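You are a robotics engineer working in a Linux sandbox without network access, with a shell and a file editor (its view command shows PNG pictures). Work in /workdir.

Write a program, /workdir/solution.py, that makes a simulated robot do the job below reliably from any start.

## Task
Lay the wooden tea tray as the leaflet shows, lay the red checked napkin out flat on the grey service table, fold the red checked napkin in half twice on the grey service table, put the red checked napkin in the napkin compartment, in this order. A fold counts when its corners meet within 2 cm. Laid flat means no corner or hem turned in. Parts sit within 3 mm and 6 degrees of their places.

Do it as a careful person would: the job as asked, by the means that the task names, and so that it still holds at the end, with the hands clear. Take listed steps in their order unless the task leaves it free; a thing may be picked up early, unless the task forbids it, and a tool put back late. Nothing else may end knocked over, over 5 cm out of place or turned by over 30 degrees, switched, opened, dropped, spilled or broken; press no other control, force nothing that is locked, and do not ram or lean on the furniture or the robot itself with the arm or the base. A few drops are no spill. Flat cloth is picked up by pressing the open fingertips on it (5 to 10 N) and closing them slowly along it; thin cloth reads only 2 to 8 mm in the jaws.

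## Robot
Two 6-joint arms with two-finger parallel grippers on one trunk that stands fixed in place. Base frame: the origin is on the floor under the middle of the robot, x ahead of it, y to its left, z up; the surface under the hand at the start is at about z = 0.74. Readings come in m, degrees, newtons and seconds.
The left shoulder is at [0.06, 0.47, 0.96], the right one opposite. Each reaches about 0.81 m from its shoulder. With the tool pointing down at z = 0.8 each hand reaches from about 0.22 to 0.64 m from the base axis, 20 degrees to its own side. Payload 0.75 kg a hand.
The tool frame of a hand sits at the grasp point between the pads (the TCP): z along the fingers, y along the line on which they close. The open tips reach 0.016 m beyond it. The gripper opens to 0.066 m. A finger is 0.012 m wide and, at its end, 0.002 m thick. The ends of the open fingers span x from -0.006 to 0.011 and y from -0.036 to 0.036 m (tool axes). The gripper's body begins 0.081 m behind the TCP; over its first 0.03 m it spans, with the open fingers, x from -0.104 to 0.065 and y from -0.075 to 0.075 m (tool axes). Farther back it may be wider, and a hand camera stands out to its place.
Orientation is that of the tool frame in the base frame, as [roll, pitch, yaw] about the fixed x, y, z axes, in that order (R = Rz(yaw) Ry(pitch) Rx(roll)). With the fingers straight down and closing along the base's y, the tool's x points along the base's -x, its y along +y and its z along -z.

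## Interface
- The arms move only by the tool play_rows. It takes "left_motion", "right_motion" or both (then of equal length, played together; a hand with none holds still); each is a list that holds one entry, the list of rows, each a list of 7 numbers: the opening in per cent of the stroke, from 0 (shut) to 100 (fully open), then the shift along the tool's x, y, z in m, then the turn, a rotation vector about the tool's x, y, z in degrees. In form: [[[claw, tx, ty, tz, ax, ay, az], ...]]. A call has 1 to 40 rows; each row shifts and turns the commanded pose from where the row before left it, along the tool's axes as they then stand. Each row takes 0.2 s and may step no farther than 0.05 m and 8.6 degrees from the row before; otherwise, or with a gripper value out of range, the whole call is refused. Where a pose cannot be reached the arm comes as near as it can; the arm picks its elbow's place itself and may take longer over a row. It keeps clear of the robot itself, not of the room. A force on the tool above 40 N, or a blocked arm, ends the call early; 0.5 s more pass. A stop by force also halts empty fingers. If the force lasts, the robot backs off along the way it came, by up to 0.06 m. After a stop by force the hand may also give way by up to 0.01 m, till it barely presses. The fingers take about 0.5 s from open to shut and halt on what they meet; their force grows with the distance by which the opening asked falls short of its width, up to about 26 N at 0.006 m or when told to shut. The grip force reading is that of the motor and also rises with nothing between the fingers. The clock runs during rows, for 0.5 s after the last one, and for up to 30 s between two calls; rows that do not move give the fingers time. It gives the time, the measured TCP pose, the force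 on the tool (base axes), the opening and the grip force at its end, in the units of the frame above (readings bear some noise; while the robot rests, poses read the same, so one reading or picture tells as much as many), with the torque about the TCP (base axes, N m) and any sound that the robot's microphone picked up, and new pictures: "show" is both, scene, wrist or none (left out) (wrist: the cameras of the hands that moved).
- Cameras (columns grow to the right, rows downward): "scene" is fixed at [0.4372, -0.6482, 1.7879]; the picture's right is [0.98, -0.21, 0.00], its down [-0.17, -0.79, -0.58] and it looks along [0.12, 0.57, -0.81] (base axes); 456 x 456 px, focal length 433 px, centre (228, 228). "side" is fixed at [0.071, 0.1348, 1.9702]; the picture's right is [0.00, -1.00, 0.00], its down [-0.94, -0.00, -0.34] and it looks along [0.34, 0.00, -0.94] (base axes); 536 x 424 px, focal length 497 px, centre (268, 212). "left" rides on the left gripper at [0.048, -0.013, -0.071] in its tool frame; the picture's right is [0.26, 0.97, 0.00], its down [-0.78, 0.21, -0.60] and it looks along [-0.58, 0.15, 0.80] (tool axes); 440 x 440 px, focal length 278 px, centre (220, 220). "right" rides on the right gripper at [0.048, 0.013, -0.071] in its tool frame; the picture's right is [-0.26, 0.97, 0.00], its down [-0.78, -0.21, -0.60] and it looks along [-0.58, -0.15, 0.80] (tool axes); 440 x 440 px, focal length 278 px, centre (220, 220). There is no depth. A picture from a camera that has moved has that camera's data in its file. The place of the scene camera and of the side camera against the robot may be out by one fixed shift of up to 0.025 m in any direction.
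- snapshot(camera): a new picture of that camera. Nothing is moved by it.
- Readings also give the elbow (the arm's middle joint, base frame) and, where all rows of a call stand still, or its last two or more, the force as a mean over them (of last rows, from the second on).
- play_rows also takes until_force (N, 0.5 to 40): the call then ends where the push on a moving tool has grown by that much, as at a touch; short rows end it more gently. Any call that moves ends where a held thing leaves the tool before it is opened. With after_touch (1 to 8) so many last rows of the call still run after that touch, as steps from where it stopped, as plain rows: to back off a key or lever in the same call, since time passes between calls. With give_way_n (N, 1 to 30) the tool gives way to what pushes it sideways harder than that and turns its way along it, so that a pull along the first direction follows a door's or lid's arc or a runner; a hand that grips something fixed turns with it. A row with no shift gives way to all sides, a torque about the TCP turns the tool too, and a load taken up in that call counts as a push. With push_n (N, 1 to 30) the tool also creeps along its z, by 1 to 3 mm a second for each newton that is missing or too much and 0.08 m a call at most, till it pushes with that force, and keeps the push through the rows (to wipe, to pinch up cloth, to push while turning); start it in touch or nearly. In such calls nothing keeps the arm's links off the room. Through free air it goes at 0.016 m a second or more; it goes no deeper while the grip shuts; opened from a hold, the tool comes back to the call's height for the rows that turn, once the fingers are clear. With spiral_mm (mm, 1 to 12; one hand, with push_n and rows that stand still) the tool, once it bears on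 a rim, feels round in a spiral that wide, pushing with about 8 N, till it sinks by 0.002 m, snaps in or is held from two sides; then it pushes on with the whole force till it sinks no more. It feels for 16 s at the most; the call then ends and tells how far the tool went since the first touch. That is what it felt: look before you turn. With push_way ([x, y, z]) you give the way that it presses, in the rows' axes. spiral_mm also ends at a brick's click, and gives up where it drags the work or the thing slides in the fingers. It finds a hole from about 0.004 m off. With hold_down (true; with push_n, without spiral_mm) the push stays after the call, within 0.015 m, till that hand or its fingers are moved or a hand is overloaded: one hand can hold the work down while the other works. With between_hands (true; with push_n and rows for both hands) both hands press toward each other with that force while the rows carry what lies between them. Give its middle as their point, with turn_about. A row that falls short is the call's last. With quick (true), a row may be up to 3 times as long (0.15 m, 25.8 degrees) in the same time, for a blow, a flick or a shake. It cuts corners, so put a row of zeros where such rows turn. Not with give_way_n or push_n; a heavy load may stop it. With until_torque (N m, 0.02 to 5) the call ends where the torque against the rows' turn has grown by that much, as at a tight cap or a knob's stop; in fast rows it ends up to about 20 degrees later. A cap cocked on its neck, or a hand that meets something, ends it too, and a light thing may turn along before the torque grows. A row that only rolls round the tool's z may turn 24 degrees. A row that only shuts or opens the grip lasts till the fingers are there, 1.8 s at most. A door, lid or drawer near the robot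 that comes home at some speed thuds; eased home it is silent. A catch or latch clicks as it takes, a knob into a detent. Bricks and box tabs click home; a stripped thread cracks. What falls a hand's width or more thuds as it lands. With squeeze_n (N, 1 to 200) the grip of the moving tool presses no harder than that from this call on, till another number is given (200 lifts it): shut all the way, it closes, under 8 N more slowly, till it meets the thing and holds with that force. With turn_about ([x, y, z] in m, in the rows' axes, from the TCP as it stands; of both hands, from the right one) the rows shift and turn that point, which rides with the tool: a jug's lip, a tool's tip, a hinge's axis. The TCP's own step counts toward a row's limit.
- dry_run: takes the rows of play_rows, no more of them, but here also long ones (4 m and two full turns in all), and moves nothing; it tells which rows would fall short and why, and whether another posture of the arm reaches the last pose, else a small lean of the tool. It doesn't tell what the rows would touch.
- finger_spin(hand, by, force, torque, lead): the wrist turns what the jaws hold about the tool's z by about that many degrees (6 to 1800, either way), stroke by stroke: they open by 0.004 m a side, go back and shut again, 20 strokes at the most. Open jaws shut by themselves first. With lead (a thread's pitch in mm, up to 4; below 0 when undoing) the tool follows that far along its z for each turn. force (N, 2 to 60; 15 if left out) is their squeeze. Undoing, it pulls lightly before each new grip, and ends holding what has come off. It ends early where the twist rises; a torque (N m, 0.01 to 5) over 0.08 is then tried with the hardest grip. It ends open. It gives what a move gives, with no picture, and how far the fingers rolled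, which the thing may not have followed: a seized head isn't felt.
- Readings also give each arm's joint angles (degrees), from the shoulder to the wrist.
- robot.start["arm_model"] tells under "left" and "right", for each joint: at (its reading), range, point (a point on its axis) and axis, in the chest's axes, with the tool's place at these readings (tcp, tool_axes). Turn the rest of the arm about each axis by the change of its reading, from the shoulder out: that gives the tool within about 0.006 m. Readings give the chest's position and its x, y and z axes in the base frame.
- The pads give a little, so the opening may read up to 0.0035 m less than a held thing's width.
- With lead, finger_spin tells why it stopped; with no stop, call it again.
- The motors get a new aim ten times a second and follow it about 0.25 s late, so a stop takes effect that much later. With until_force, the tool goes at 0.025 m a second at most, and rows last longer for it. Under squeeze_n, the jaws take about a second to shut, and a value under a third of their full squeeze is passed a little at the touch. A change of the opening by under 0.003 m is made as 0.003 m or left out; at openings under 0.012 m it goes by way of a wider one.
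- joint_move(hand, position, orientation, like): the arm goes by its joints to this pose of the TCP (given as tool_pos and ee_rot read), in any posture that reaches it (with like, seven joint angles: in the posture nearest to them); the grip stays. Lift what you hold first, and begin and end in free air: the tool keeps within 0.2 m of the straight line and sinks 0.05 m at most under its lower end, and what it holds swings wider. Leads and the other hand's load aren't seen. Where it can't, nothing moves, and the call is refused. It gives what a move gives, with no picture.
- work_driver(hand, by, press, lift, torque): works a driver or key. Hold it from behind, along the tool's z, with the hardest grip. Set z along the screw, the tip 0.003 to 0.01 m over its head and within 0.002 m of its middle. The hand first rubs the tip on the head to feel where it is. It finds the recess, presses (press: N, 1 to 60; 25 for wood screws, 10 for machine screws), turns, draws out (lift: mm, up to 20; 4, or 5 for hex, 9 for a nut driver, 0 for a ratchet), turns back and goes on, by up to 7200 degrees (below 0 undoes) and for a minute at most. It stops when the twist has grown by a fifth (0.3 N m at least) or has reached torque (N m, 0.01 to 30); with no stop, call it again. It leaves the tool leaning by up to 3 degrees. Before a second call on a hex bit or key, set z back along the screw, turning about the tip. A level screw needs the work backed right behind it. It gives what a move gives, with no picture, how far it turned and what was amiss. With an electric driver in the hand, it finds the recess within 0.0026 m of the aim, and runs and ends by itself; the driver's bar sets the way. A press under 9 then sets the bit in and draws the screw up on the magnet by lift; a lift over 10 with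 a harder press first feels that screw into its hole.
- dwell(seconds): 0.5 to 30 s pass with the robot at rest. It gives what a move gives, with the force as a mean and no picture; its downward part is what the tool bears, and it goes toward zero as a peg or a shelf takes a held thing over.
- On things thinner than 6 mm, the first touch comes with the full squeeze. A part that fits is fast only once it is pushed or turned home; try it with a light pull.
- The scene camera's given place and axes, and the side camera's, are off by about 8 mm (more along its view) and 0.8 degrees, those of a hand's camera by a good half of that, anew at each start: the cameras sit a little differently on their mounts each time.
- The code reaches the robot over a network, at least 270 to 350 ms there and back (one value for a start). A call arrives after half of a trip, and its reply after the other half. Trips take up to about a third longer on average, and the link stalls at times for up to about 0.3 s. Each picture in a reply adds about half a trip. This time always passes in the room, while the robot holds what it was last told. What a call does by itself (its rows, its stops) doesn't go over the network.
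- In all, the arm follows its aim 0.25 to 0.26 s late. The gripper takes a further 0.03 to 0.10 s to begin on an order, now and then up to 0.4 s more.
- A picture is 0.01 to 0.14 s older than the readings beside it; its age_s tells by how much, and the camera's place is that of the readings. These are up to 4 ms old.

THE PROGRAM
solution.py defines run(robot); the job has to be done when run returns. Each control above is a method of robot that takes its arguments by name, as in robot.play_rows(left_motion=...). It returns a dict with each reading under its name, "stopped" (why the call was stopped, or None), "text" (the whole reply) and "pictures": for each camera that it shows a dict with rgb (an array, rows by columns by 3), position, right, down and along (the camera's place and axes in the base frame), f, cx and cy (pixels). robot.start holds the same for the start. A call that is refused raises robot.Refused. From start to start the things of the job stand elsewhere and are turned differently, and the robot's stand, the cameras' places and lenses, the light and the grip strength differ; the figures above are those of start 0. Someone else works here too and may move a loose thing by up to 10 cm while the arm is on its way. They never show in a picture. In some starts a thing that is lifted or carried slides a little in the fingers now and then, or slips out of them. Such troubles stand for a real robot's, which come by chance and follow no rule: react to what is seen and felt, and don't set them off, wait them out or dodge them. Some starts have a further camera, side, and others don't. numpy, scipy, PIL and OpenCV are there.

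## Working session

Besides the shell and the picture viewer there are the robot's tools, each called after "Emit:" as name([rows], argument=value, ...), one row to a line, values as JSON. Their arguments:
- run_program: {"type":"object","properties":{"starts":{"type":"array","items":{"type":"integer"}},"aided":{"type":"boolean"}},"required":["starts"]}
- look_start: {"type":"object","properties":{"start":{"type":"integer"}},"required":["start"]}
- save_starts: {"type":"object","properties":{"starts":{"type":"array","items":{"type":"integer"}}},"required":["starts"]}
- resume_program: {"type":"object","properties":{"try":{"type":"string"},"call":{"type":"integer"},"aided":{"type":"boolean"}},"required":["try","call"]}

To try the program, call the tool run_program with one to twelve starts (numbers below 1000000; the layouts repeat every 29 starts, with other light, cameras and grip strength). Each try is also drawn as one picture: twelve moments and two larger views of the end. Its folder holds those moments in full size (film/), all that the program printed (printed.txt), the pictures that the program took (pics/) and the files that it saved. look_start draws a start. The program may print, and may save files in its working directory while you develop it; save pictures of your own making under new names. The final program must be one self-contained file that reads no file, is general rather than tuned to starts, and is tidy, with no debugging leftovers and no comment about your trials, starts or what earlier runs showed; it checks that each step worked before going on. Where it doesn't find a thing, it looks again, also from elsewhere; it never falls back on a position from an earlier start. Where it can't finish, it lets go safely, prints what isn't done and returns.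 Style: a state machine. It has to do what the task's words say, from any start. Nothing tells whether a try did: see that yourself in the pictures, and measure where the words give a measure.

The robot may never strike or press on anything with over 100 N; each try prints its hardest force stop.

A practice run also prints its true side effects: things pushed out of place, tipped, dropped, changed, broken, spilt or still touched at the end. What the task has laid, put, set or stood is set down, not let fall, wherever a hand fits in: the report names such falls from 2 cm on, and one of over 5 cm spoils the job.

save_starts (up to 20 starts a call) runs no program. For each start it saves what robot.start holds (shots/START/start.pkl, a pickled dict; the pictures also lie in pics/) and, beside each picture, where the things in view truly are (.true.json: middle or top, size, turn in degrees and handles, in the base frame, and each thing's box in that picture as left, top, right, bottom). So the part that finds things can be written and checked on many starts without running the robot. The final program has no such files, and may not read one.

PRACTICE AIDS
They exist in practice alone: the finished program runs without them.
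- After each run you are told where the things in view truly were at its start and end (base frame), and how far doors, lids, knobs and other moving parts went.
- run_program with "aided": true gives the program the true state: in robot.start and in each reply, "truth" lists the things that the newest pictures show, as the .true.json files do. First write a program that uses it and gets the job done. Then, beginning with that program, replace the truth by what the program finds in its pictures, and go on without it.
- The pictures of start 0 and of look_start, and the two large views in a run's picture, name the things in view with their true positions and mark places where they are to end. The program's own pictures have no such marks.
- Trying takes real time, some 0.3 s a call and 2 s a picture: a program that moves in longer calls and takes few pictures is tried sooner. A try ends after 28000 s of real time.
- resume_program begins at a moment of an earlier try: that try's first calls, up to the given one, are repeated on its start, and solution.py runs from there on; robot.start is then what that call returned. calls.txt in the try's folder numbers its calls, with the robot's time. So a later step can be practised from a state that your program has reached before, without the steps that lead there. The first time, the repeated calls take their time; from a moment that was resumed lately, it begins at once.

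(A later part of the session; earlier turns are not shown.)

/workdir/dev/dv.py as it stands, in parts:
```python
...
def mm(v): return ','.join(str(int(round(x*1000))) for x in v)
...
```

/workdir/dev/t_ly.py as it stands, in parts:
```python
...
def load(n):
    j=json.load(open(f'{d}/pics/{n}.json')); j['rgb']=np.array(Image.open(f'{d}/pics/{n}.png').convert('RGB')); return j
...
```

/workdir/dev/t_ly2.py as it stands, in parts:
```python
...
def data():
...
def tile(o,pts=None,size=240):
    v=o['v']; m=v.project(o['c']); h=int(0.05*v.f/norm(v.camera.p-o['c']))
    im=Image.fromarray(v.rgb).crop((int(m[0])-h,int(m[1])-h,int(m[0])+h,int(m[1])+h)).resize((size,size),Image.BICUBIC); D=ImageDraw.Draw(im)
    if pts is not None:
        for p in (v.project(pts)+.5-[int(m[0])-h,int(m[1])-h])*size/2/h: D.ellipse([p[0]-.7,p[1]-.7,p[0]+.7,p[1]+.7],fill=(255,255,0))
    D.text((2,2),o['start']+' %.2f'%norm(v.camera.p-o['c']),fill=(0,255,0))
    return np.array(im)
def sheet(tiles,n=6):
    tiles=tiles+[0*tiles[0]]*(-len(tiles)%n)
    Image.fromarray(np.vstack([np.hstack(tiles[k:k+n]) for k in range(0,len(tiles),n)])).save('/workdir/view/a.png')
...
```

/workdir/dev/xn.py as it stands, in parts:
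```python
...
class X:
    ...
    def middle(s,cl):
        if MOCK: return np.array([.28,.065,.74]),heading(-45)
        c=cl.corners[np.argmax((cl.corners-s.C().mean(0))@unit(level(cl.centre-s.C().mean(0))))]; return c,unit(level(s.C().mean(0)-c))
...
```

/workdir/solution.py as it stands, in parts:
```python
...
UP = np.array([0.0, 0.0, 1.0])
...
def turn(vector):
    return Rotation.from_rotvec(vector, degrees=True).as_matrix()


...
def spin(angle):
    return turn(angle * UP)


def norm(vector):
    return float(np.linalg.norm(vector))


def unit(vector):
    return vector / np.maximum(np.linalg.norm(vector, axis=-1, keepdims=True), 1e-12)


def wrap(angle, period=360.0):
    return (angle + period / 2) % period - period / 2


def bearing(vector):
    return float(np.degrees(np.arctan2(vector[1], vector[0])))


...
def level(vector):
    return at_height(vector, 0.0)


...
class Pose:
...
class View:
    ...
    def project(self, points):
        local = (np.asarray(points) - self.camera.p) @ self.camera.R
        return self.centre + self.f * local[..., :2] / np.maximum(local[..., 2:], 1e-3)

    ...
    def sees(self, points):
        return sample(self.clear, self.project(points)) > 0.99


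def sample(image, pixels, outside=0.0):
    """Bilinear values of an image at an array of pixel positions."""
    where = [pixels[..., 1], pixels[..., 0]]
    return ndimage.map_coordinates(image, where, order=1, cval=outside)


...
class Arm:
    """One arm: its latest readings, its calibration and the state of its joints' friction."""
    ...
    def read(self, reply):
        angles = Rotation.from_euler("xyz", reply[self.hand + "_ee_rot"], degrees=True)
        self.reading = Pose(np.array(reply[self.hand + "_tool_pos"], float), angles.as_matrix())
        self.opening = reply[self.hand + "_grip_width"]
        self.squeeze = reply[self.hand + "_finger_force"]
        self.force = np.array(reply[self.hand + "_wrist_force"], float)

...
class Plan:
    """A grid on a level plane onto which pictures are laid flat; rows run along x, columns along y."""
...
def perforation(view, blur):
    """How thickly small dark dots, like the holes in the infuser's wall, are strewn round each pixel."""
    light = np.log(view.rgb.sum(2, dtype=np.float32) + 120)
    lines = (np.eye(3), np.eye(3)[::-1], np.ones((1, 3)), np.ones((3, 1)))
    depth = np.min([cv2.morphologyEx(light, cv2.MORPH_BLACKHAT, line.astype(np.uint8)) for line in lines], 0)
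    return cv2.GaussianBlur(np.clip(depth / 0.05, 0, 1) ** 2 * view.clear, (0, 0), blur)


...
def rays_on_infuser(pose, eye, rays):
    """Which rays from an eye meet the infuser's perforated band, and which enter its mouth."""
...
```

Emit:
run_program(starts=[203,204,205,206,207,209,210,211,212], aided=true)

```text
start 203: the program ran to its end; ended at 139 s after 59 calls; force stops 0; side effects: none; picture: runs/056_start203/film.png
truly, at the start (base frame, m): small steel teapot middle [0.478, 0.561, 0.78], turned -167.0 degrees; tea infuser middle [0.414, 0.401, 0.764], turned 21.0 degrees; teapot lid middle [0.389, 0.273, 0.755], turned -89.0 degrees; clay cup middle [0.594, 0.275, 0.771], turned 3.0 degrees; red checked napkin middle [0.438, 0.042, 0.74], its own corners [[0.287, 0.223, 0.741], [0.26, -0.099, 0.741], [0.582, -0.131, 0.741], [0.608, 0.191, 0.741]], 100% lying open; grey service table top [0.57, 0.09, 0.74], turned -90.0 degrees; napkin compartment top [0.369, -0.255, 0.746], turned -90.0 degrees; wooden tea tray middle [0.438, -0.255, 0.753], turned -90.0 degrees
truly, at the end (base frame, m): small steel teapot middle [0.478, 0.561, 0.78], turned -167.0 degrees; tea infuser middle [0.392, -0.234, 0.77], turned -150.0 degrees; teapot lid middle [0.389, 0.273, 0.755], turned -89.0 degrees; clay cup middle [0.594, 0.275, 0.771], turned 3.0 degrees; red checked napkin middle [0.438, 0.042, 0.74], its own corners [[0.287, 0.223, 0.741], [0.26, -0.099, 0.741], [0.582, -0.131, 0.741], [0.608, 0.191, 0.741]], 100% lying open; grey service table top [0.57, 0.09, 0.74], turned -90.0 degrees; napkin compartment top [0.369, -0.255, 0.746], turned -90.0 degrees; wooden tea tray middle [0.438, -0.255, 0.753], turned -90.0 degrees
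Not done: lay the tea tray; lay the napkin out flat; fold the napkin twice; put the napkin in its compartment | real 195

start 204: the program ran to its end; ended at 84 s after 35 calls; force stops 0; side effects: none; picture: runs/056_start204/film.png
truly, at the start (base frame, m): small steel teapot middle [0.582, 0.383, 0.78], turned -118.0 degrees; tea infuser middle [0.389, 0.274, 0.764], turned -2.0 degrees; teapot lid middle [0.504, 0.215, 0.755], turned 153.0 degrees; clay cup middle [0.332, 0.457, 0.771], turned 33.0 degrees; red checked napkin middle [0.413, 0.005, 0.74], its own corners [[0.242, 0.167, 0.741], [0.253, -0.156, 0.741], [0.576, -0.151, 0.741], [0.564, 0.172, 0.741]], 100% lying open; grey service table top [0.57, 0.04, 0.74], turned -90.0 degrees; napkin compartment top [0.369, -0.305, 0.746], turned -90.0 degrees; wooden tea tray middle [0.438, -0.305, 0.753], turned -90.0 degrees
truly, at the end (base frame, m): small steel teapot middle [0.582, 0.383, 0.78], turned -118.0 degrees; tea infuser middle [0.387, 0.274, 0.764], turned -58.0 degrees; teapot lid middle [0.504, 0.215, 0.755], turned 153.0 degrees; clay cup middle [0.332, 0.457, 0.771], turned 33.0 degrees; red checked napkin middle [0.413, 0.005, 0.74], its own corners [[0.242, 0.167, 0.741], [0.253, -0.156, 0.741], [0.576, -0.151, 0.741], [0.564, 0.172, 0.741]], 100% lying open; grey service table top [0.57, 0.04, 0.74], turned -90.0 degrees; napkin compartment top [0.369, -0.305, 0.746], turned -90.0 degrees; wooden tea tray middle [0.438, -0.305, 0.753], turned -90.0 degrees
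Not done: lay the tea tray; lay the napkin out flat; fold the napkin twice; put the napkin in its compartment | real 115

start 205: the program ran to its end; ended at 109 s after 45 calls; force stops 0; side effects: none; picture: runs/056_start205/film.png
truly, at the start (base frame, m): small steel teapot middle [0.498, 0.237, 0.78], turned -171.0 degrees; tea infuser middle [0.292, 0.216, 0.764], turned 12.0 degrees; teapot lid middle [0.288, 0.348, 0.755], turned 26.0 degrees; clay cup middle [0.427, 0.385, 0.771], turned -132.0 degrees; red checked napkin middle [0.414, 0.011, 0.74], its own corners [[0.22, 0.147, 0.741], [0.278, -0.171, 0.741], [0.597, -0.12, 0.741], [0.539, 0.198, 0.741]], 100% lying open; grey service table top [0.52, 0.04, 0.74], turned -90.0 degrees; napkin compartment top [0.319, -0.305, 0.746], turned -90.0 degrees; wooden tea tray middle [0.388, -0.305, 0.753], turned -90.0 degrees; tea tray leaflet middle [0.705, -0.183, 0.873], turned -98.0 degrees
truly, at the end (base frame, m): small steel teapot middle [0.498, 0.237, 0.78], turned -171.0 degrees; tea infuser middle [0.34, 0.018, 0.765], turned 7.0 degrees; teapot lid middle [0.288, 0.348, 0.755], turned 26.0 degrees; clay cup middle [0.427, 0.385, 0.771], turned -132.0 degrees; red checked napkin middle [0.414, 0.011, 0.74], its own corners [[0.22, 0.147, 0.741], [0.278, -0.171, 0.741], [0.597, -0.12, 0.741], [0.539, 0.198, 0.741]], 100% lying open; grey service table top [0.52, 0.04, 0.74], turned -90.0 degrees; napkin compartment top [0.319, -0.305, 0.746], turned -90.0 degrees; wooden tea tray middle [0.388, -0.305, 0.753], turned -90.0 degrees
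Not done: lay the tea tray; lay the napkin out flat; fold the napkin twice; put the napkin in its compartment | real 149

start 206: the program ran to its end; ended at 116 s after 49 calls; force stops 0; side effects: none; picture: runs/056_start206/film.png
truly, at the start (base frame, m): small steel teapot middle [0.762, 0.454, 0.78], turned 132.0 degrees; tea infuser middle [0.436, 0.349, 0.764], turned -46.0 degrees; teapot lid middle [0.539, 0.218, 0.755], turned -156.0 degrees; clay cup middle [0.579, 0.334, 0.771], turned -178.0 degrees; red checked napkin middle [0.46, 0.023, 0.74], its own corners [[0.298, 0.195, 0.741], [0.291, -0.128, 0.741], [0.613, -0.142, 0.741], [0.621, 0.181, 0.741]], 100% lying open; grey service table top [0.62, 0.04, 0.74], turned -90.0 degrees; napkin compartment top [0.419, -0.305, 0.746], turned -90.0 degrees
truly, at the end (base frame, m): small steel teapot middle [0.762, 0.454, 0.78], turned 132.0 degrees; tea infuser middle [0.483, -0.306, 0.77], turned -170.0 degrees; teapot lid middle [0.539, 0.218, 0.755], turned -156.0 degrees; clay cup middle [0.579, 0.334, 0.771], turned -178.0 degrees; red checked napkin middle [0.46, 0.023, 0.74], its own corners [[0.298, 0.195, 0.741], [0.291, -0.128, 0.741], [0.613, -0.142, 0.741], [0.621, 0.181, 0.741]], 100% lying open; grey service table top [0.62, 0.04, 0.74], turned -90.0 degrees; napkin compartment top [0.419, -0.305, 0.746], turned -90.0 degrees; wooden tea tray middle [0.488, -0.305, 0.753], turned -90.0 degrees
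Not done: lay the tea tray; lay the napkin out flat; fold the napkin twice; put the napkin in its compartment | real 164

start 207: the program ran to its end; ended at 109 s after 43 calls; force stops 0; side effects: none; picture: runs/056_start207/film.png
truly, at the start (base frame, m): small steel teapot middle [0.674, 0.226, 0.78], turned 164.0 degrees; tea infuser middle [0.432, 0.202, 0.764], turned 110.0 degrees; teapot lid middle [0.312, 0.279, 0.755], turned -58.0 degrees; clay cup middle [0.292, 0.39, 0.771], turned -156.0 degrees; red checked napkin middle [0.374, 0.016, 0.74], its own corners [[0.199, 0.174, 0.741], [0.218, -0.148, 0.741], [0.541, -0.136, 0.741], [0.522, 0.187, 0.741]], 100% lying open; grey service table top [0.52, 0.04, 0.74], turned -90.0 degrees; napkin compartment top [0.319, -0.305, 0.746], turned -90.0 degrees; wooden tea tray middle [0.388, -0.305, 0.753], turned -90.0 degrees; tea tray leaflet middle [0.714, -0.095, 0.873], turned -101.0 degrees
truly, at the end (base frame, m): small steel teapot middle [0.674, 0.226, 0.78], turned 164.0 degrees; tea infuser middle [0.435, 0.21, 0.764], turned 116.0 degrees; teapot lid middle [0.312, 0.279, 0.755], turned -58.0 degrees; clay cup middle [0.292, 0.39, 0.771], turned -156.0 degrees; red checked napkin middle [0.374, 0.016, 0.74], its own corners [[0.199, 0.174, 0.741], [0.218, -0.148, 0.741], [0.541, -0.136, 0.741], [0.522, 0.187, 0.741]], 100% lying open; grey service table top [0.52, 0.04, 0.74], turned -90.0 degrees; napkin compartment top [0.319, -0.305, 0.746], turned -90.0 degrees; wooden tea tray middle [0.388, -0.305, 0.753], turned -90.0 degrees
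Not done: lay the tea tray; lay the napkin out flat; fold the napkin twice; put the napkin in its compartment | real 159

start 209: the program ran to its end; ended at 138 s after 58 calls; force stops 0; side effects: none; picture: runs/056_start209/film.png
truly, at the start (base frame, m): small steel teapot middle [0.632, 0.411, 0.78], turned -107.0 degrees; tea infuser middle [0.369, 0.424, 0.764], turned -143.0 degrees; teapot lid middle [0.504, 0.427, 0.755], turned -7.0 degrees; clay cup middle [0.445, 0.268, 0.771], turned -31.0 degrees; red checked napkin middle [0.382, 0.054, 0.74], its own corners [[0.22, 0.226, 0.741], [0.213, -0.097, 0.74], [0.536, -0.111, 0.741], [0.543, 0.212, 0.741]], 100% lying open; grey service table top [0.57, 0.09, 0.74], turned -90.0 degrees; napkin compartment top [0.369, -0.255, 0.746], turned -90.0 degrees; wooden tea tray middle [0.438, -0.255, 0.753], turned -90.0 degrees
truly, at the end (base frame, m): small steel teapot middle [0.632, 0.411, 0.78], turned -107.0 degrees; tea infuser middle [0.389, -0.233, 0.77], turned -60.0 degrees; teapot lid middle [0.504, 0.427, 0.755], turned -7.0 degrees; clay cup middle [0.445, 0.268, 0.771], turned -31.0 degrees; red checked napkin middle [0.382, 0.054, 0.74], its own corners [[0.22, 0.226, 0.741], [0.213, -0.097, 0.74], [0.536, -0.111, 0.741], [0.543, 0.212, 0.741]], 100% lying open; grey service table top [0.57, 0.09, 0.74], turned -90.0 degrees; napkin compartment top [0.369, -0.255, 0.746], turned -90.0 degrees; wooden tea tray middle [0.438, -0.255, 0.753], turned -90.0 degrees
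Not done: lay the tea tray; lay the napkin out flat; fold the napkin twice; put the napkin in its compartment | real 192

start 210: the program ran to its end; ended at 86 s after 35 calls; force stops 0; side effects: none; picture: runs/056_start210/film.png
truly, at the start (base frame, m): small steel teapot middle [0.444, 0.266, 0.78], turned -73.0 degrees; tea infuser middle [0.314, 0.29, 0.764], turned 110.0 degrees; teapot lid middle [0.454, 0.403, 0.755], turned -89.0 degrees; clay cup middle [0.693, 0.258, 0.771], turned 122.0 degrees; red checked napkin middle [0.438, 0.034, 0.74], its own corners [[0.239, 0.162, 0.741], [0.31, -0.154, 0.741], [0.626, -0.089, 0.741], [0.555, 0.226, 0.741]], 100% lying open; grey service table top [0.52, 0.04, 0.74], turned -90.0 degrees; napkin compartment top [0.319, -0.305, 0.746], turned -90.0 degrees; wooden tea tray middle [0.388, -0.305, 0.753], turned -90.0 degrees; tea tray leaflet middle [0.751, -0.067, 0.873], turned -90.0 degrees
truly, at the end (base frame, m): small steel teapot middle [0.444, 0.266, 0.78], turned -73.0 degrees; tea infuser middle [0.316, 0.287, 0.764], turned 106.0 degrees; teapot lid middle [0.454, 0.403, 0.755], turned -89.0 degrees; clay cup middle [0.693, 0.258, 0.771], turned 122.0 degrees; red checked napkin middle [0.438, 0.034, 0.74], its own corners [[0.239, 0.162, 0.741], [0.31, -0.154, 0.741], [0.626, -0.089, 0.741], [0.555, 0.226, 0.741]], 100% lying open; grey service table top [0.52, 0.04, 0.74], turned -90.0 degrees; napkin compartment top [0.319, -0.305, 0.746], turned -90.0 degrees; wooden tea tray middle [0.388, -0.305, 0.753], turned -90.0 degrees
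Not done: lay the tea tray; lay the napkin out flat; fold the napkin twice; put the napkin in its compartment | real 127

start 211: the program ran to its end; ended at 126 s after 53 calls; force stops 0; side effects: none; picture: runs/056_start211/film.png
truly, at the start (base frame, m): small steel teapot middle [0.56, 0.443, 0.78], turned 32.0 degrees; tea infuser middle [0.292, 0.388, 0.764], turned -69.0 degrees; teapot lid middle [0.387, 0.442, 0.755], turned -68.0 degrees; clay cup middle [0.42, 0.318, 0.771], turned -158.0 degrees; red checked napkin middle [0.433, 0.08, 0.741], its own corners [[0.254, 0.235, 0.741], [0.279, -0.087, 0.741], [0.601, -0.069, 0.744], [0.577, 0.253, 0.741]], 100% lying open; grey service table top [0.52, 0.04, 0.74], turned -90.0 degrees; napkin compartment top [0.319, -0.305, 0.746], turned -90.0 degrees; wooden tea tray middle [0.388, -0.305, 0.753], turned -90.0 degrees
truly, at the end (base frame, m): small steel teapot middle [0.56, 0.443, 0.78], turned 32.0 degrees; tea infuser middle [0.316, 0.011, 0.765], turned 152.0 degrees; teapot lid middle [0.387, 0.442, 0.755], turned -68.0 degrees; clay cup middle [0.42, 0.318, 0.771], turned -158.0 degrees; red checked napkin middle [0.433, 0.08, 0.741], its own corners [[0.254, 0.235, 0.741], [0.278, -0.086, 0.741], [0.601, -0.069, 0.744], [0.577, 0.253, 0.741]], 100% lying open; grey service table top [0.52, 0.04, 0.74], turned -90.0 degrees; napkin compartment top [0.319, -0.305, 0.746], turned -90.0 degrees; wooden tea tray middle [0.388, -0.305, 0.753], turned -90.0 degrees
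Not done: lay the tea tray; lay the napkin out flat; fold the napkin twice; put the napkin in its compartment | real 193

start 212: the program ran to its end; ended at 134 s after 56 calls; force stops 0; side effects: none; picture: runs/056_start212/film.png
truly, at the start (base frame, m): small steel teapot middle [0.533, 0.534, 0.78], turned -125.0 degrees; tea infuser middle [0.425, 0.307, 0.764], turned 35.0 degrees; teapot lid middle [0.285, 0.337, 0.755], turned 0.0 degrees; clay cup middle [0.36, 0.516, 0.771], turned 153.0 degrees; red checked napkin middle [0.439, 0.065, 0.74], its own corners [[0.236, 0.186, 0.741], [0.317, -0.126, 0.741], [0.631, -0.052, 0.741], [0.55, 0.261, 0.741]], 100% lying open; grey service table top [0.57, 0.09, 0.74], turned -90.0 degrees; napkin compartment top [0.369, -0.255, 0.746], turned -90.0 degrees; wooden tea tray middle [0.438, -0.255, 0.753], turned -90.0 degrees
truly, at the end (base frame, m): small steel teapot middle [0.533, 0.534, 0.78], turned -125.0 degrees; tea infuser middle [0.387, -0.231, 0.77], turned 117.0 degrees; teapot lid middle [0.285, 0.337, 0.755], turned 0.0 degrees; clay cup middle [0.36, 0.516, 0.771], turned 153.0 degrees; red checked napkin middle [0.439, 0.065, 0.74], its own corners [[0.236, 0.186, 0.741], [0.317, -0.126, 0.741], [0.631, -0.052, 0.741], [0.55, 0.261, 0.741]], 100% lying open; grey service table top [0.57, 0.09, 0.74], turned -90.0 degrees; napkin compartment top [0.369, -0.255, 0.746], turned -90.0 degrees; wooden tea tray middle [0.438, -0.255, 0.753], turned -90.0 degrees
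Not done: lay the tea tray; lay the napkin out flat; fold the napkin twice; put the napkin in its compartment | real 195
```

```bash
cd /workdir/runs; for s in 203 204 205 206 207 209 210 211 212; do echo "== $s"; grep -E "provoke|laid|holes|lying|right |gripped|turned w|stood|END|right_infuser:" 056_start$s/out.txt | sed -e "s/'size'[^]]*]//; s/'foot_top_z.*//" | cut -c1-130; done
```

```text
== 203
provoke yaw 281 cost 8.0
   laid w 65.9 {'centre': [0.396, -0.256, 0.77], , 'yaw': -117.0, 'tilt': 79, 
   holes 0.032 [0.536 0.21 ]
   holes 0.033 [0.595 0.275]
   holes 0.045 [0.526 0.57 ]
   holes 0.023 [0.495 0.592]
   holes 0.049 [ 0.556 -0.099]
   holes 0.144 [ 0.403 -0.25 ]
   lying 344 lead 0 394,-257,770 yaw 282 [0.396, -0.256, 0.77]
   lying 291 lead 0 394,-257,770 yaw 283 [0.396, -0.256, 0.77]
   right right 8.9 [-0.14  0.63 -0.77] [-0.49 -0.41 -0.77]
   gripped w 55.8 {'centre': [0.395, -0.256, 0.77], , 'yaw': -115.0, 'tilt': 79, 
   turned w 55.8 {'centre': [0.389, -0.235, 0.783], , 'yaw': -150.0, 'tilt': 2, 
   stood w 65.9 {'centre': [0.392, -0.234, 0.77], , 'yaw': -150.0, 'tilt': 0, 
END {'centre': [0.392, -0.234, 0.77], , 'yaw': -150.0, 'tilt': 0, 
== 204
provoke yaw 193 cost 5.7
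   laid w 66.1 {'centre': [0.364, 0.266, 0.764], , 'yaw': 21.0, 'tilt': 79, 
   holes 0.218 [0.368 0.273]
   lying 392 lead 0 362,268,764 yaw 190 [0.364, 0.266, 0.764]
   lying 347 lead 0 362,268,764 yaw 190 [0.364, 0.266, 0.764]
   right left 6.6 [ 0.49  0.09 -0.87] [-0.38  0.66 -0.64]
   gripped w 56.7 {'centre': [0.364, 0.265, 0.764], , 'yaw': 23.0, 'tilt': 79, 
   turned w 56.7 {'centre': [0.386, 0.271, 0.78], , 'yaw': -58.0, 'tilt': 4, 
   stood w 66.1 {'centre': [0.387, 0.274, 0.764], , 'yaw': -58.0, 'tilt': 0, 
END {'centre': [0.387, 0.274, 0.764], , 'yaw': -58.0, 'tilt': 0, 
== 205
provoke yaw 327 cost inf
provoke yaw 82 cost 5.3
   laid w 65.9 {'centre': [0.34, 0.018, 0.765], , 'yaw': 7.0, 'tilt': 0, 
   holes 0.017 [0.536 0.198]
   holes 0.013 [0.505 0.2  ]
   holes 0.007 [0.499 0.615]
   holes 0.007 [0.732 0.613]
   holes 0.009 [0.343 0.024]
   holes 0.020 [ 0.474 -0.188]
   holes 0.007 [0.14  0.408]
   holes 0.003 [0.463 0.236]
   holes 0.008 [0.412 0.606]
   holes 0.005 [0.534 0.604]
   holes 0.035 [0.556 0.243]
   holes 0.023 [ 0.336 -0.314]
right_infuser: the infuser is not in sight
END {'centre': [0.34, 0.018, 0.765], , 'yaw': 7.0, 'tilt': 0, 
== 206
provoke yaw 310 cost 7.1
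   laid w 66.0 {'centre': [0.457, -0.307, 0.77], , 'yaw': -139.0, 'tilt': 79, 
   holes 0.019 [0.254 0.336]
   holes 0.032 [0.577 0.335]
   holes 0.015 [0.559 0.621]
   holes 0.038 [0.717 0.49 ]
   holes 0.020 [0.238 0.081]
   holes 0.175 [ 0.456 -0.303]
   lying 360 lead 0 446,-301,770 yaw 139 [0.457, -0.307, 0.77]
   lying 325 lead 0 446,-300,770 yaw 139 [0.457, -0.307, 0.77]
   right right 9.2 [ 0.58 -0.5  -0.64] [-0.47 -0.17 -0.87]
   gripped w 0.0 {'centre': [0.483, -0.306, 0.77], , 'yaw': -170.0, 'tilt': 80, 
right_infuser: the fingers haven't got the infuser's flange
END {'centre': [0.483, -0.306, 0.77], , 'yaw': -170.0, 'tilt': 80, 
== 207
provoke yaw 99 cost 5.4
   laid w 66.0 {'centre': [0.429, 0.227, 0.764], , 'yaw': 171.0, 'tilt': 79, 
   holes 0.218 [0.419 0.216]
   lying 383 lead 0 428,225,764 yaw 101 [0.429, 0.227, 0.764]
   lying 254 lead 0 428,225,764 yaw 101 [0.429, 0.227, 0.764]
   right left 6.4 [ 0.09 -0.49 -0.87] [ 0.13  0.75 -0.64]
   gripped w 56.7 {'centre': [0.429, 0.227, 0.764], , 'yaw': 171.0, 'tilt': 79, 
   turned w 56.4 {'centre': [0.434, 0.209, 0.779], , 'yaw': 116.0, 'tilt': 3, 
   stood w 66.0 {'centre': [0.435, 0.21, 0.764], , 'yaw': 116.0, 'tilt': 0, 
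END {'centre': [0.435, 0.21, 0.764], , 'yaw': 116.0, 'tilt': 0, 
== 209
provoke yaw 103 cost 7.1
   laid w 66.0 {'centre': [0.384, -0.211, 0.77], , 'yaw': -169.0, 'tilt': 79, 
   holes 0.022 [0.449 0.261]
   holes 0.027 [0.676 0.41 ]
   holes 0.014 [0.466 0.45 ]
   holes 0.023 [0.678 0.43 ]
   holes 0.035 [ 0.403 -0.102]
   holes 0.125 [ 0.39 -0.22]
   lying 308 lead 0 382,-214,770 yaw 101 [0.384, -0.211, 0.77]
   lying 264 lead 0 382,-214,770 yaw 101 [0.384, -0.211, 0.77]
   right right 8.0 [ 0.12 -0.63 -0.77] [-0.49 -0.41 -0.77]
   gripped w 55.4 {'centre': [0.385, -0.211, 0.77], , 'yaw': -170.0, 'tilt': 79, 
   turned w 55.4 {'centre': [0.388, -0.23, 0.785], , 'yaw': -60.0, 'tilt': 1, 
   stood w 66.0 {'centre': [0.389, -0.233, 0.77], , 'yaw': -60.0, 'tilt': 0, 
END {'centre': [0.389, -0.233, 0.77], , 'yaw': -60.0, 'tilt': 0, 
== 210
provoke yaw 260 cost 5.8
   laid w 65.9 {'centre': [0.312, 0.263, 0.764], , 'yaw': -31.0, 'tilt': 79, 
   holes 0.249 [0.308 0.273]
   lying 355 lead 0 312,267,764 yaw 262 [0.312, 0.263, 0.764]
   lying 319 lead 0 312,267,764 yaw 259 [0.312, 0.263, 0.764]
   right left 5.8 [ 0.09  0.49 -0.87] [ 0.13  0.75 -0.64]
   gripped w 55.9 {'centre': [0.312, 0.264, 0.764], , 'yaw': -33.0, 'tilt': 78, 
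   turned w 55.9 {'centre': [0.316, 0.284, 0.78], , 'yaw': 106.0, 'tilt': 2, 
   stood w 65.9 {'centre': [0.316, 0.287, 0.764], , 'yaw': 106.0, 'tilt': 0, 
END {'centre': [0.316, 0.287, 0.764], , 'yaw': 106.0, 'tilt': 0, 
== 211
provoke yaw 161 cost 15.5
   laid w 66.0 {'centre': [0.298, 0.015, 0.764], , 'yaw': -137.0, 'tilt': 79, 
   holes 0.058 [0.428 0.312]
   holes 0.030 [0.589 0.47 ]
   holes 0.045 [0.43  0.321]
   holes 0.033 [0.606 0.472]
   holes 0.205 [0.307 0.015]
   lying 386 lead 0 297,15,764 yaw 161 [0.298, 0.015, 0.764]
   lying 353 lead 0 297,15,764 yaw 160 [0.298, 0.015, 0.764]
   right right 17.2 [ 0.32 -0.12 -0.94] [-0.66  0.56 -0.5 ]
   gripped w 55.2 {'centre': [0.299, 0.016, 0.765], , 'yaw': -144.0, 'tilt': 81, 
   turned w 55.2 {'centre': [0.314, 0.007, 0.772], , 'yaw': 153.0, 'tilt': 3, 
   stood w 66.0 {'centre': [0.316, 0.011, 0.765], , 'yaw': 152.0, 'tilt': 1, 
END {'centre': [0.316, 0.011, 0.765], , 'yaw': 152.0, 'tilt': 1, 
== 212
provoke yaw 206 cost inf
provoke yaw 106 cost 7.1
   laid w 65.8 {'centre': [0.382, -0.208, 0.77], , 'yaw': 14.0, 'tilt': 79, 
   holes 0.024 [0.287 0.213]
   holes 0.012 [0.556 0.491]
   holes 0.042 [0.577 0.516]
   holes 0.028 [0.555 0.565]
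   holes 0.051 [ 0.376 -0.099]
   holes 0.143 [ 0.392 -0.21 ]
   lying 364 lead 0 383,-208,770 yaw 107 [0.382, -0.208, 0.77]
   lying 327 lead 0 382,-208,770 yaw 106 [0.382, -0.208, 0.77]
   right right 8.0 [ 0.18 -0.62 -0.77] [-0.49 -0.41 -0.77]
   gripped w 55.0 {'centre': [0.381, -0.209, 0.77], , 'yaw': 14.0, 'tilt': 79, 
   turned w 55.0 {'centre': [0.389, -0.226, 0.787], , 'yaw': 117.0, 'tilt': 1, 
   stood w 65.9 {'centre': [0.387, -0.231, 0.77], , 'yaw': 117.0, 'tilt': 0, 
END {'centre': [0.387, -0.231, 0.77], , 'yaw': 117.0, 'tilt': 0, 
```

```bash
cd /workdir/dev; cat > t_ly6.py <<'EOF'
from t_ly2 import *
import solution
def sets():
    for d in sorted(glob.glob('/workdir/runs/056_start*')):
        yaw=float(re.findall(r'provoke yaw (\d+)',open(d+'/out.txt').read())[-1]); L=pickle.load(open(d+'/log.pkl','rb'))
        cal=[e['notes'] for e in L if 'cal' in e.get('notes',{})][-1]['cal']; V=[]; c=None
        for e in L:
            if e['tag']=='right_infuser' and e['pictures']:
                h=list(e['pictures'])[0]; a=Arm.__new__(Arm); a.hand=h; a.offsets,a.shift,p,R=cal[h]; a.mount=Pose(p,R); a.read(e)
                p=dict(e['pictures'][h]); p['rgb']=cv2.imdecode(p['png'],1); V.append(a.view(p))
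                c=next((np.array(t['centre']) for t in e['truth'] if t['name']=='tea infuser'),c)
        if '205' not in d: yield d[-3:],V[-3:],c,yaw
    D=data()
    for a,b in zip(D,D[1:]):
        if a['span']==.05 and b['span']==.03 and all(o['v'].sees(o['c'][None])[0] and norm(o['v'].camera.p-o['c'])<.25 for o in (a,b)): yield 'o'+a['start'],[a['v'],b['v']],a['c'],a['yaw']
def fit(views,middle,var):
    points, evidence = Plan(middle[:2] - 0.055, middle[:2] + 0.055, 0.0015, middle[2]).points.reshape(-1, 3), []
    for view in views:
        holes = np.clip(sample(perforation(view, 2.3), view.project(points)) / 0.1, 0, 1)
        if var==0:
            light = sample(np.log(view.rgb.sum(2) + 60.0), view.project(points))
            dark = np.clip((np.average(light, weights=holes ** 4 + 1e-9) - light) / 0.6, 0, 1)-.6
        else:
            light = sample(np.log(view.rgb.max(2) + 20.0), view.project(points))
            dark = np.clip((np.median(light) - light) / 0.3, 0, 1)-.4
            dark*=var
        evidence.append((view.camera.p, unit(points - view.camera.p), holes - 0.5, dark*view.sees(points)))
    lying=lambda v:Pose(middle + level(v) / 1000, spin(3 * v[2]) @ turn([0, 80, 0])) @ Pose(-.024 * UP)
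    misfit=lambda v:-sum(np.sum(np.array(rays_on_infuser(lying(v), eye, rays)) * [holes, dark]) for eye, rays, holes, dark in evidence)
    T=[minimize(misfit, s, method="Nelder-Mead", options={"initial_simplex": s + 5 * np.eye(4, 3), "xatol": 0.3, "fatol": 1}) for s in np.outer(range(0, 120, 10), UP)]
    b=min(T,key=lambda t:t.fun); r=min(t.fun for t in T if abs(wrap(3*(t.x[2]-b.x[2])))>30)
    return lying(b.x),-b.fun/len(views),r-b.fun
tiles=[]
for s,V,c,yaw in sets():
    print(s,*['| %.0f lead %.0f err %.0f %s'%(sc,l,wrap(bearing(P.R[:,2])-yaw),mm((P([0,0,.024])-c)[:2])) for P,sc,l in (fit(V,c+[.003,.002,0],k) for k in (0,1,2))])
    if s[0]!='o': tiles+=[tile(dict(v=v,c=c,start=s)) for v in V]
sheet(tiles)
EOF
python3 t_ly6.py
```

```text
203 | 292 lead 103 err 2 -2,-1 | 308 lead 145 err 2 -2,-1 | 347 lead 83 err 2 -2,-1
204 | 347 lead 264 err -2 -2,2 | 382 lead 367 err -3 -2,2 | 482 lead 669 err -2 -1,2
206 | 327 lead 61 err -170 -11,7 | 322 lead 41 err -167 -11,7 | 375 lead 194 err -163 -12,6
207 | 256 lead 215 err 1 -1,-2 | 279 lead 294 err 1 -1,-2 | 349 lead 514 err 4 -1,-1
209 | 266 lead 68 err -1 -2,-3 | 275 lead 94 err -1 -2,-3 | 335 lead 104 err 84 -8,-4
210 | 321 lead 62 err -1 0,3 | 329 lead 60 err -1 0,4 | 394 lead 128 err -80 -7,7
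211 | 352 lead 268 err -1 -1,-1 | 388 lead 377 err -0 -1,0 | 494 lead 695 err -1 0,-1
212 | 327 lead 82 err 0 0,0 | 337 lead 189 err -0 0,0 | 365 lead 30 err 0 0,0
o203 | 366 lead 97 err 2 -1,-1 | 388 lead 142 err 1 -1,-1 | 447 lead 182 err 2 -1,-1
o203 | 361 lead 98 err 1 -1,-1 | 382 lead 142 err 1 -1,-1 | 439 lead 205 err 1 -1,-1
o204 | 395 lead 161 err -1 -1,2 | 428 lead 226 err -1 -1,2 | 528 lead 427 err 0 -1,2
o204 | 393 lead 161 err 1 -1,2 | 425 lead 225 err 1 -1,3 | 524 lead 423 err 1 -1,2
o204 | 385 lead 152 err -1 -1,3 | 414 lead 211 err -1 -1,3 | 502 lead 387 err 0 -1,3
o206 | 364 lead 42 err -0 -2,0 | 374 lead 67 err -0 -2,0 | 400 lead 26 err -1 -2,0
o206 | 374 lead 47 err -0 -3,0 | 385 lead 73 err -1 -3,0 | 413 lead 52 err -1 -2,0
o207 | 371 lead 78 err -0 -2,-2 | 381 lead 104 err -0 -1,-2 | 412 lead 106 err 4 -1,-2
o209 | 315 lead 8 err 173 -1,-13 | 312 lead 39 err -3 -3,-3 | 361 lead 99 err 94 -9,-6
o210 | 373 lead 98 err 3 0,3 | 388 lead 111 err 3 0,3 | 434 lead 113 err 2 0,3
o210 | 372 lead 95 err 2 0,3 | 388 lead 110 err 1 1,3 | 435 lead 147 err 0 1,3
o211 | 381 lead 142 err -3 -1,0 | 410 lead 201 err -3 -1,0 | 499 lead 378 err -3 -1,-1
o211 | 384 lead 152 err -1 -1,0 | 416 lead 216 err -3 -1,0 | 511 lead 407 err -3 0,0
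o212 | 372 lead 23 err 3 0,1 | 374 lead 79 err 4 0,1 | 380 lead 7 err 3 0,1
```

View /workdir/view/a.png

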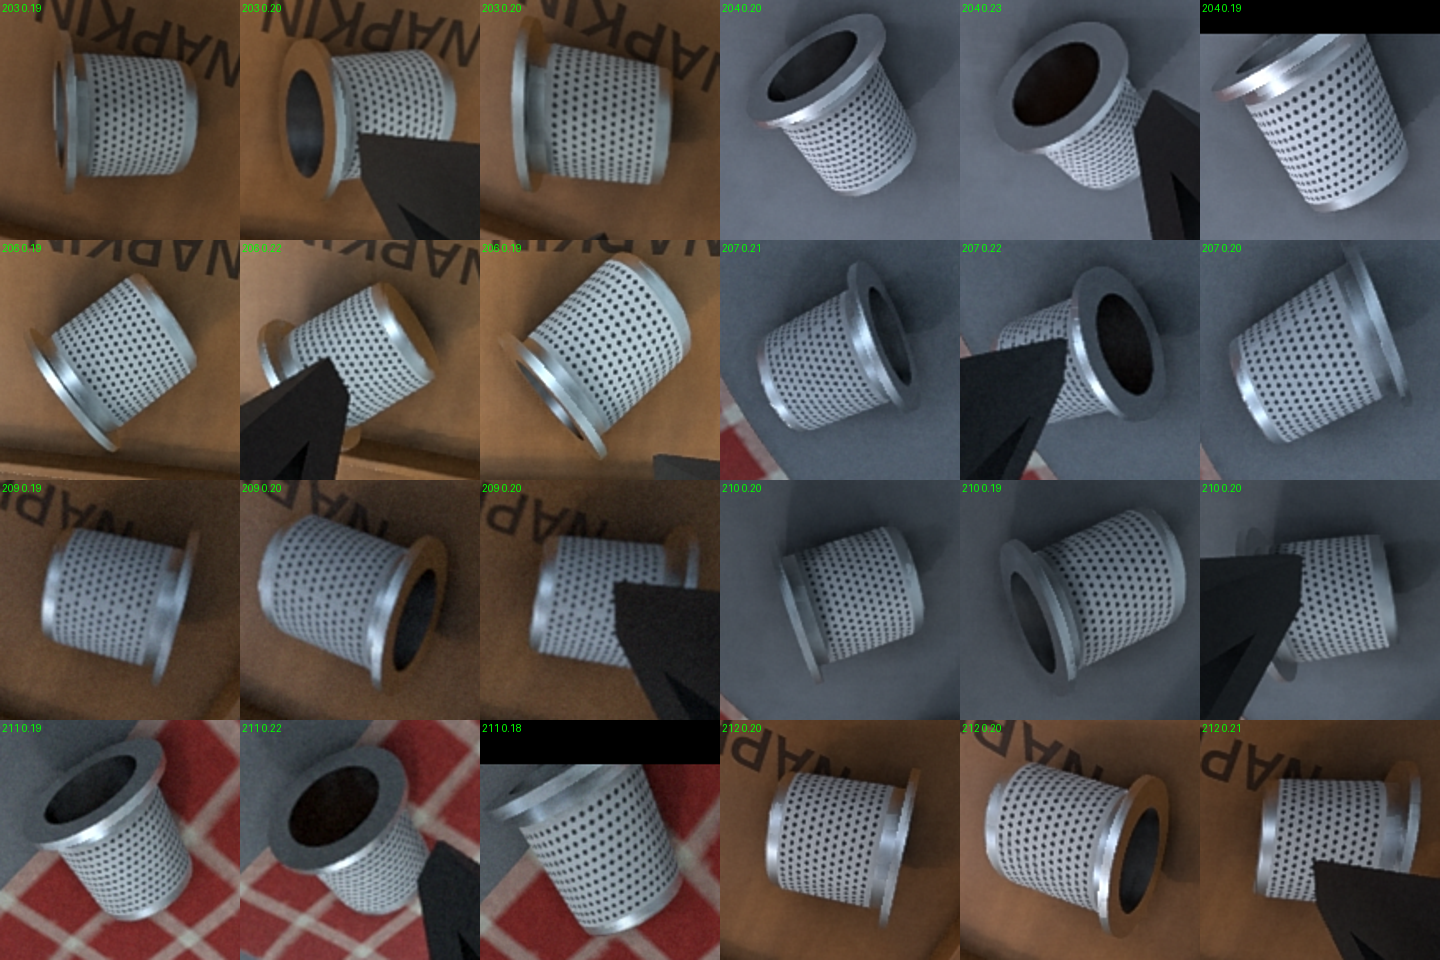

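```bash
cd /workdir/dev; sed -i 's|dark = np.clip((np.median(light) - light) / 0.3, 0, 1)-.4|dark = np.clip((np.median(light) - light-(.15,.25,.25)[var-1]) / (.3,.3,.15)[var-1], 0, 1)-(.4,.4,.5)[var-1]|; s|dark\*=var|pass|; s|for k in (0,1,2)|for k in (1,2,3)|' t_ly6.py; python3 t_ly6.py
```

```text
203 | 301 lead 168 err 2 -2,-1 | 295 lead 176 err 2 -2,-1 | 294 lead 168 err 2 -2,-1
204 | 378 lead 357 err -2 -1,2 | 376 lead 351 err -2 -1,2 | 360 lead 303 err -3 -2,2
206 | 307 lead 93 err 3 -2,-1 | 305 lead 159 err 2 -2,-1 | 305 lead 166 err 4 -2,-1
207 | 279 lead 309 err 1 -1,-2 | 278 lead 307 err 1 -1,-2 | 267 lead 278 err 1 -1,-2
209 | 275 lead 177 err -1 -2,-3 | 275 lead 214 err -1 -2,-3 | 270 lead 220 err -1 -2,-3
210 | 327 lead 137 err -1 0,3 | 324 lead 164 err -0 0,3 | 324 lead 163 err -0 0,3
211 | 386 lead 371 err -0 0,0 | 385 lead 367 err -1 -1,0 | 368 lead 316 err -1 -1,-1
212 | 337 lead 222 err -0 0,0 | 337 lead 222 err -0 0,0 | 332 lead 228 err -1 0,0
o203 | 382 lead 131 err 1 -1,-1 | 373 lead 113 err 3 -1,-1 | 371 lead 108 err 2 -1,-1
o203 | 377 lead 135 err 1 -1,-1 | 371 lead 121 err 2 -1,-1 | 367 lead 114 err 1 -1,-1
o204 | 428 lead 227 err -1 -1,2 | 428 lead 227 err -1 -1,2 | 411 lead 194 err -0 -1,2
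o204 | 425 lead 226 err 0 -1,2 | 426 lead 226 err 1 -1,2 | 409 lead 192 err 1 -1,2
o204 | 413 lead 209 err -1 -1,3 | 414 lead 210 err 0 -1,3 | 399 lead 180 err -1 -1,3
o206 | 365 lead 92 err -0 -2,0 | 357 lead 97 err -0 -2,0 | 358 lead 102 err -0 -2,0
o206 | 375 lead 95 err -1 -3,0 | 365 lead 103 err -1 -3,0 | 368 lead 105 err -1 -3,0
o207 | 380 lead 159 err 0 -1,-2 | 380 lead 166 err 0 -2,-2 | 376 lead 168 err -0 -1,-2
o209 | 311 lead 60 err -2 -2,-3 | 311 lead 85 err -2 -2,-3 | 312 lead 81 err -3 -3,-3
o210 | 387 lead 137 err 1 0,3 | 385 lead 144 err 2 0,3 | 380 lead 134 err 2 0,3
o210 | 388 lead 142 err 2 1,3 | 386 lead 149 err 3 1,3 | 380 lead 134 err 3 1,3
o211 | 411 lead 203 err -2 -1,0 | 410 lead 201 err -3 -1,0 | 395 lead 173 err -3 -1,0
o211 | 415 lead 215 err -2 -1,0 | 414 lead 214 err -2 -1,0 | 400 lead 185 err -1 -1,0
o212 | 372 lead 125 err 3 0,1 | 370 lead 132 err 3 0,1 | 371 lead 149 err 2 0,1
```

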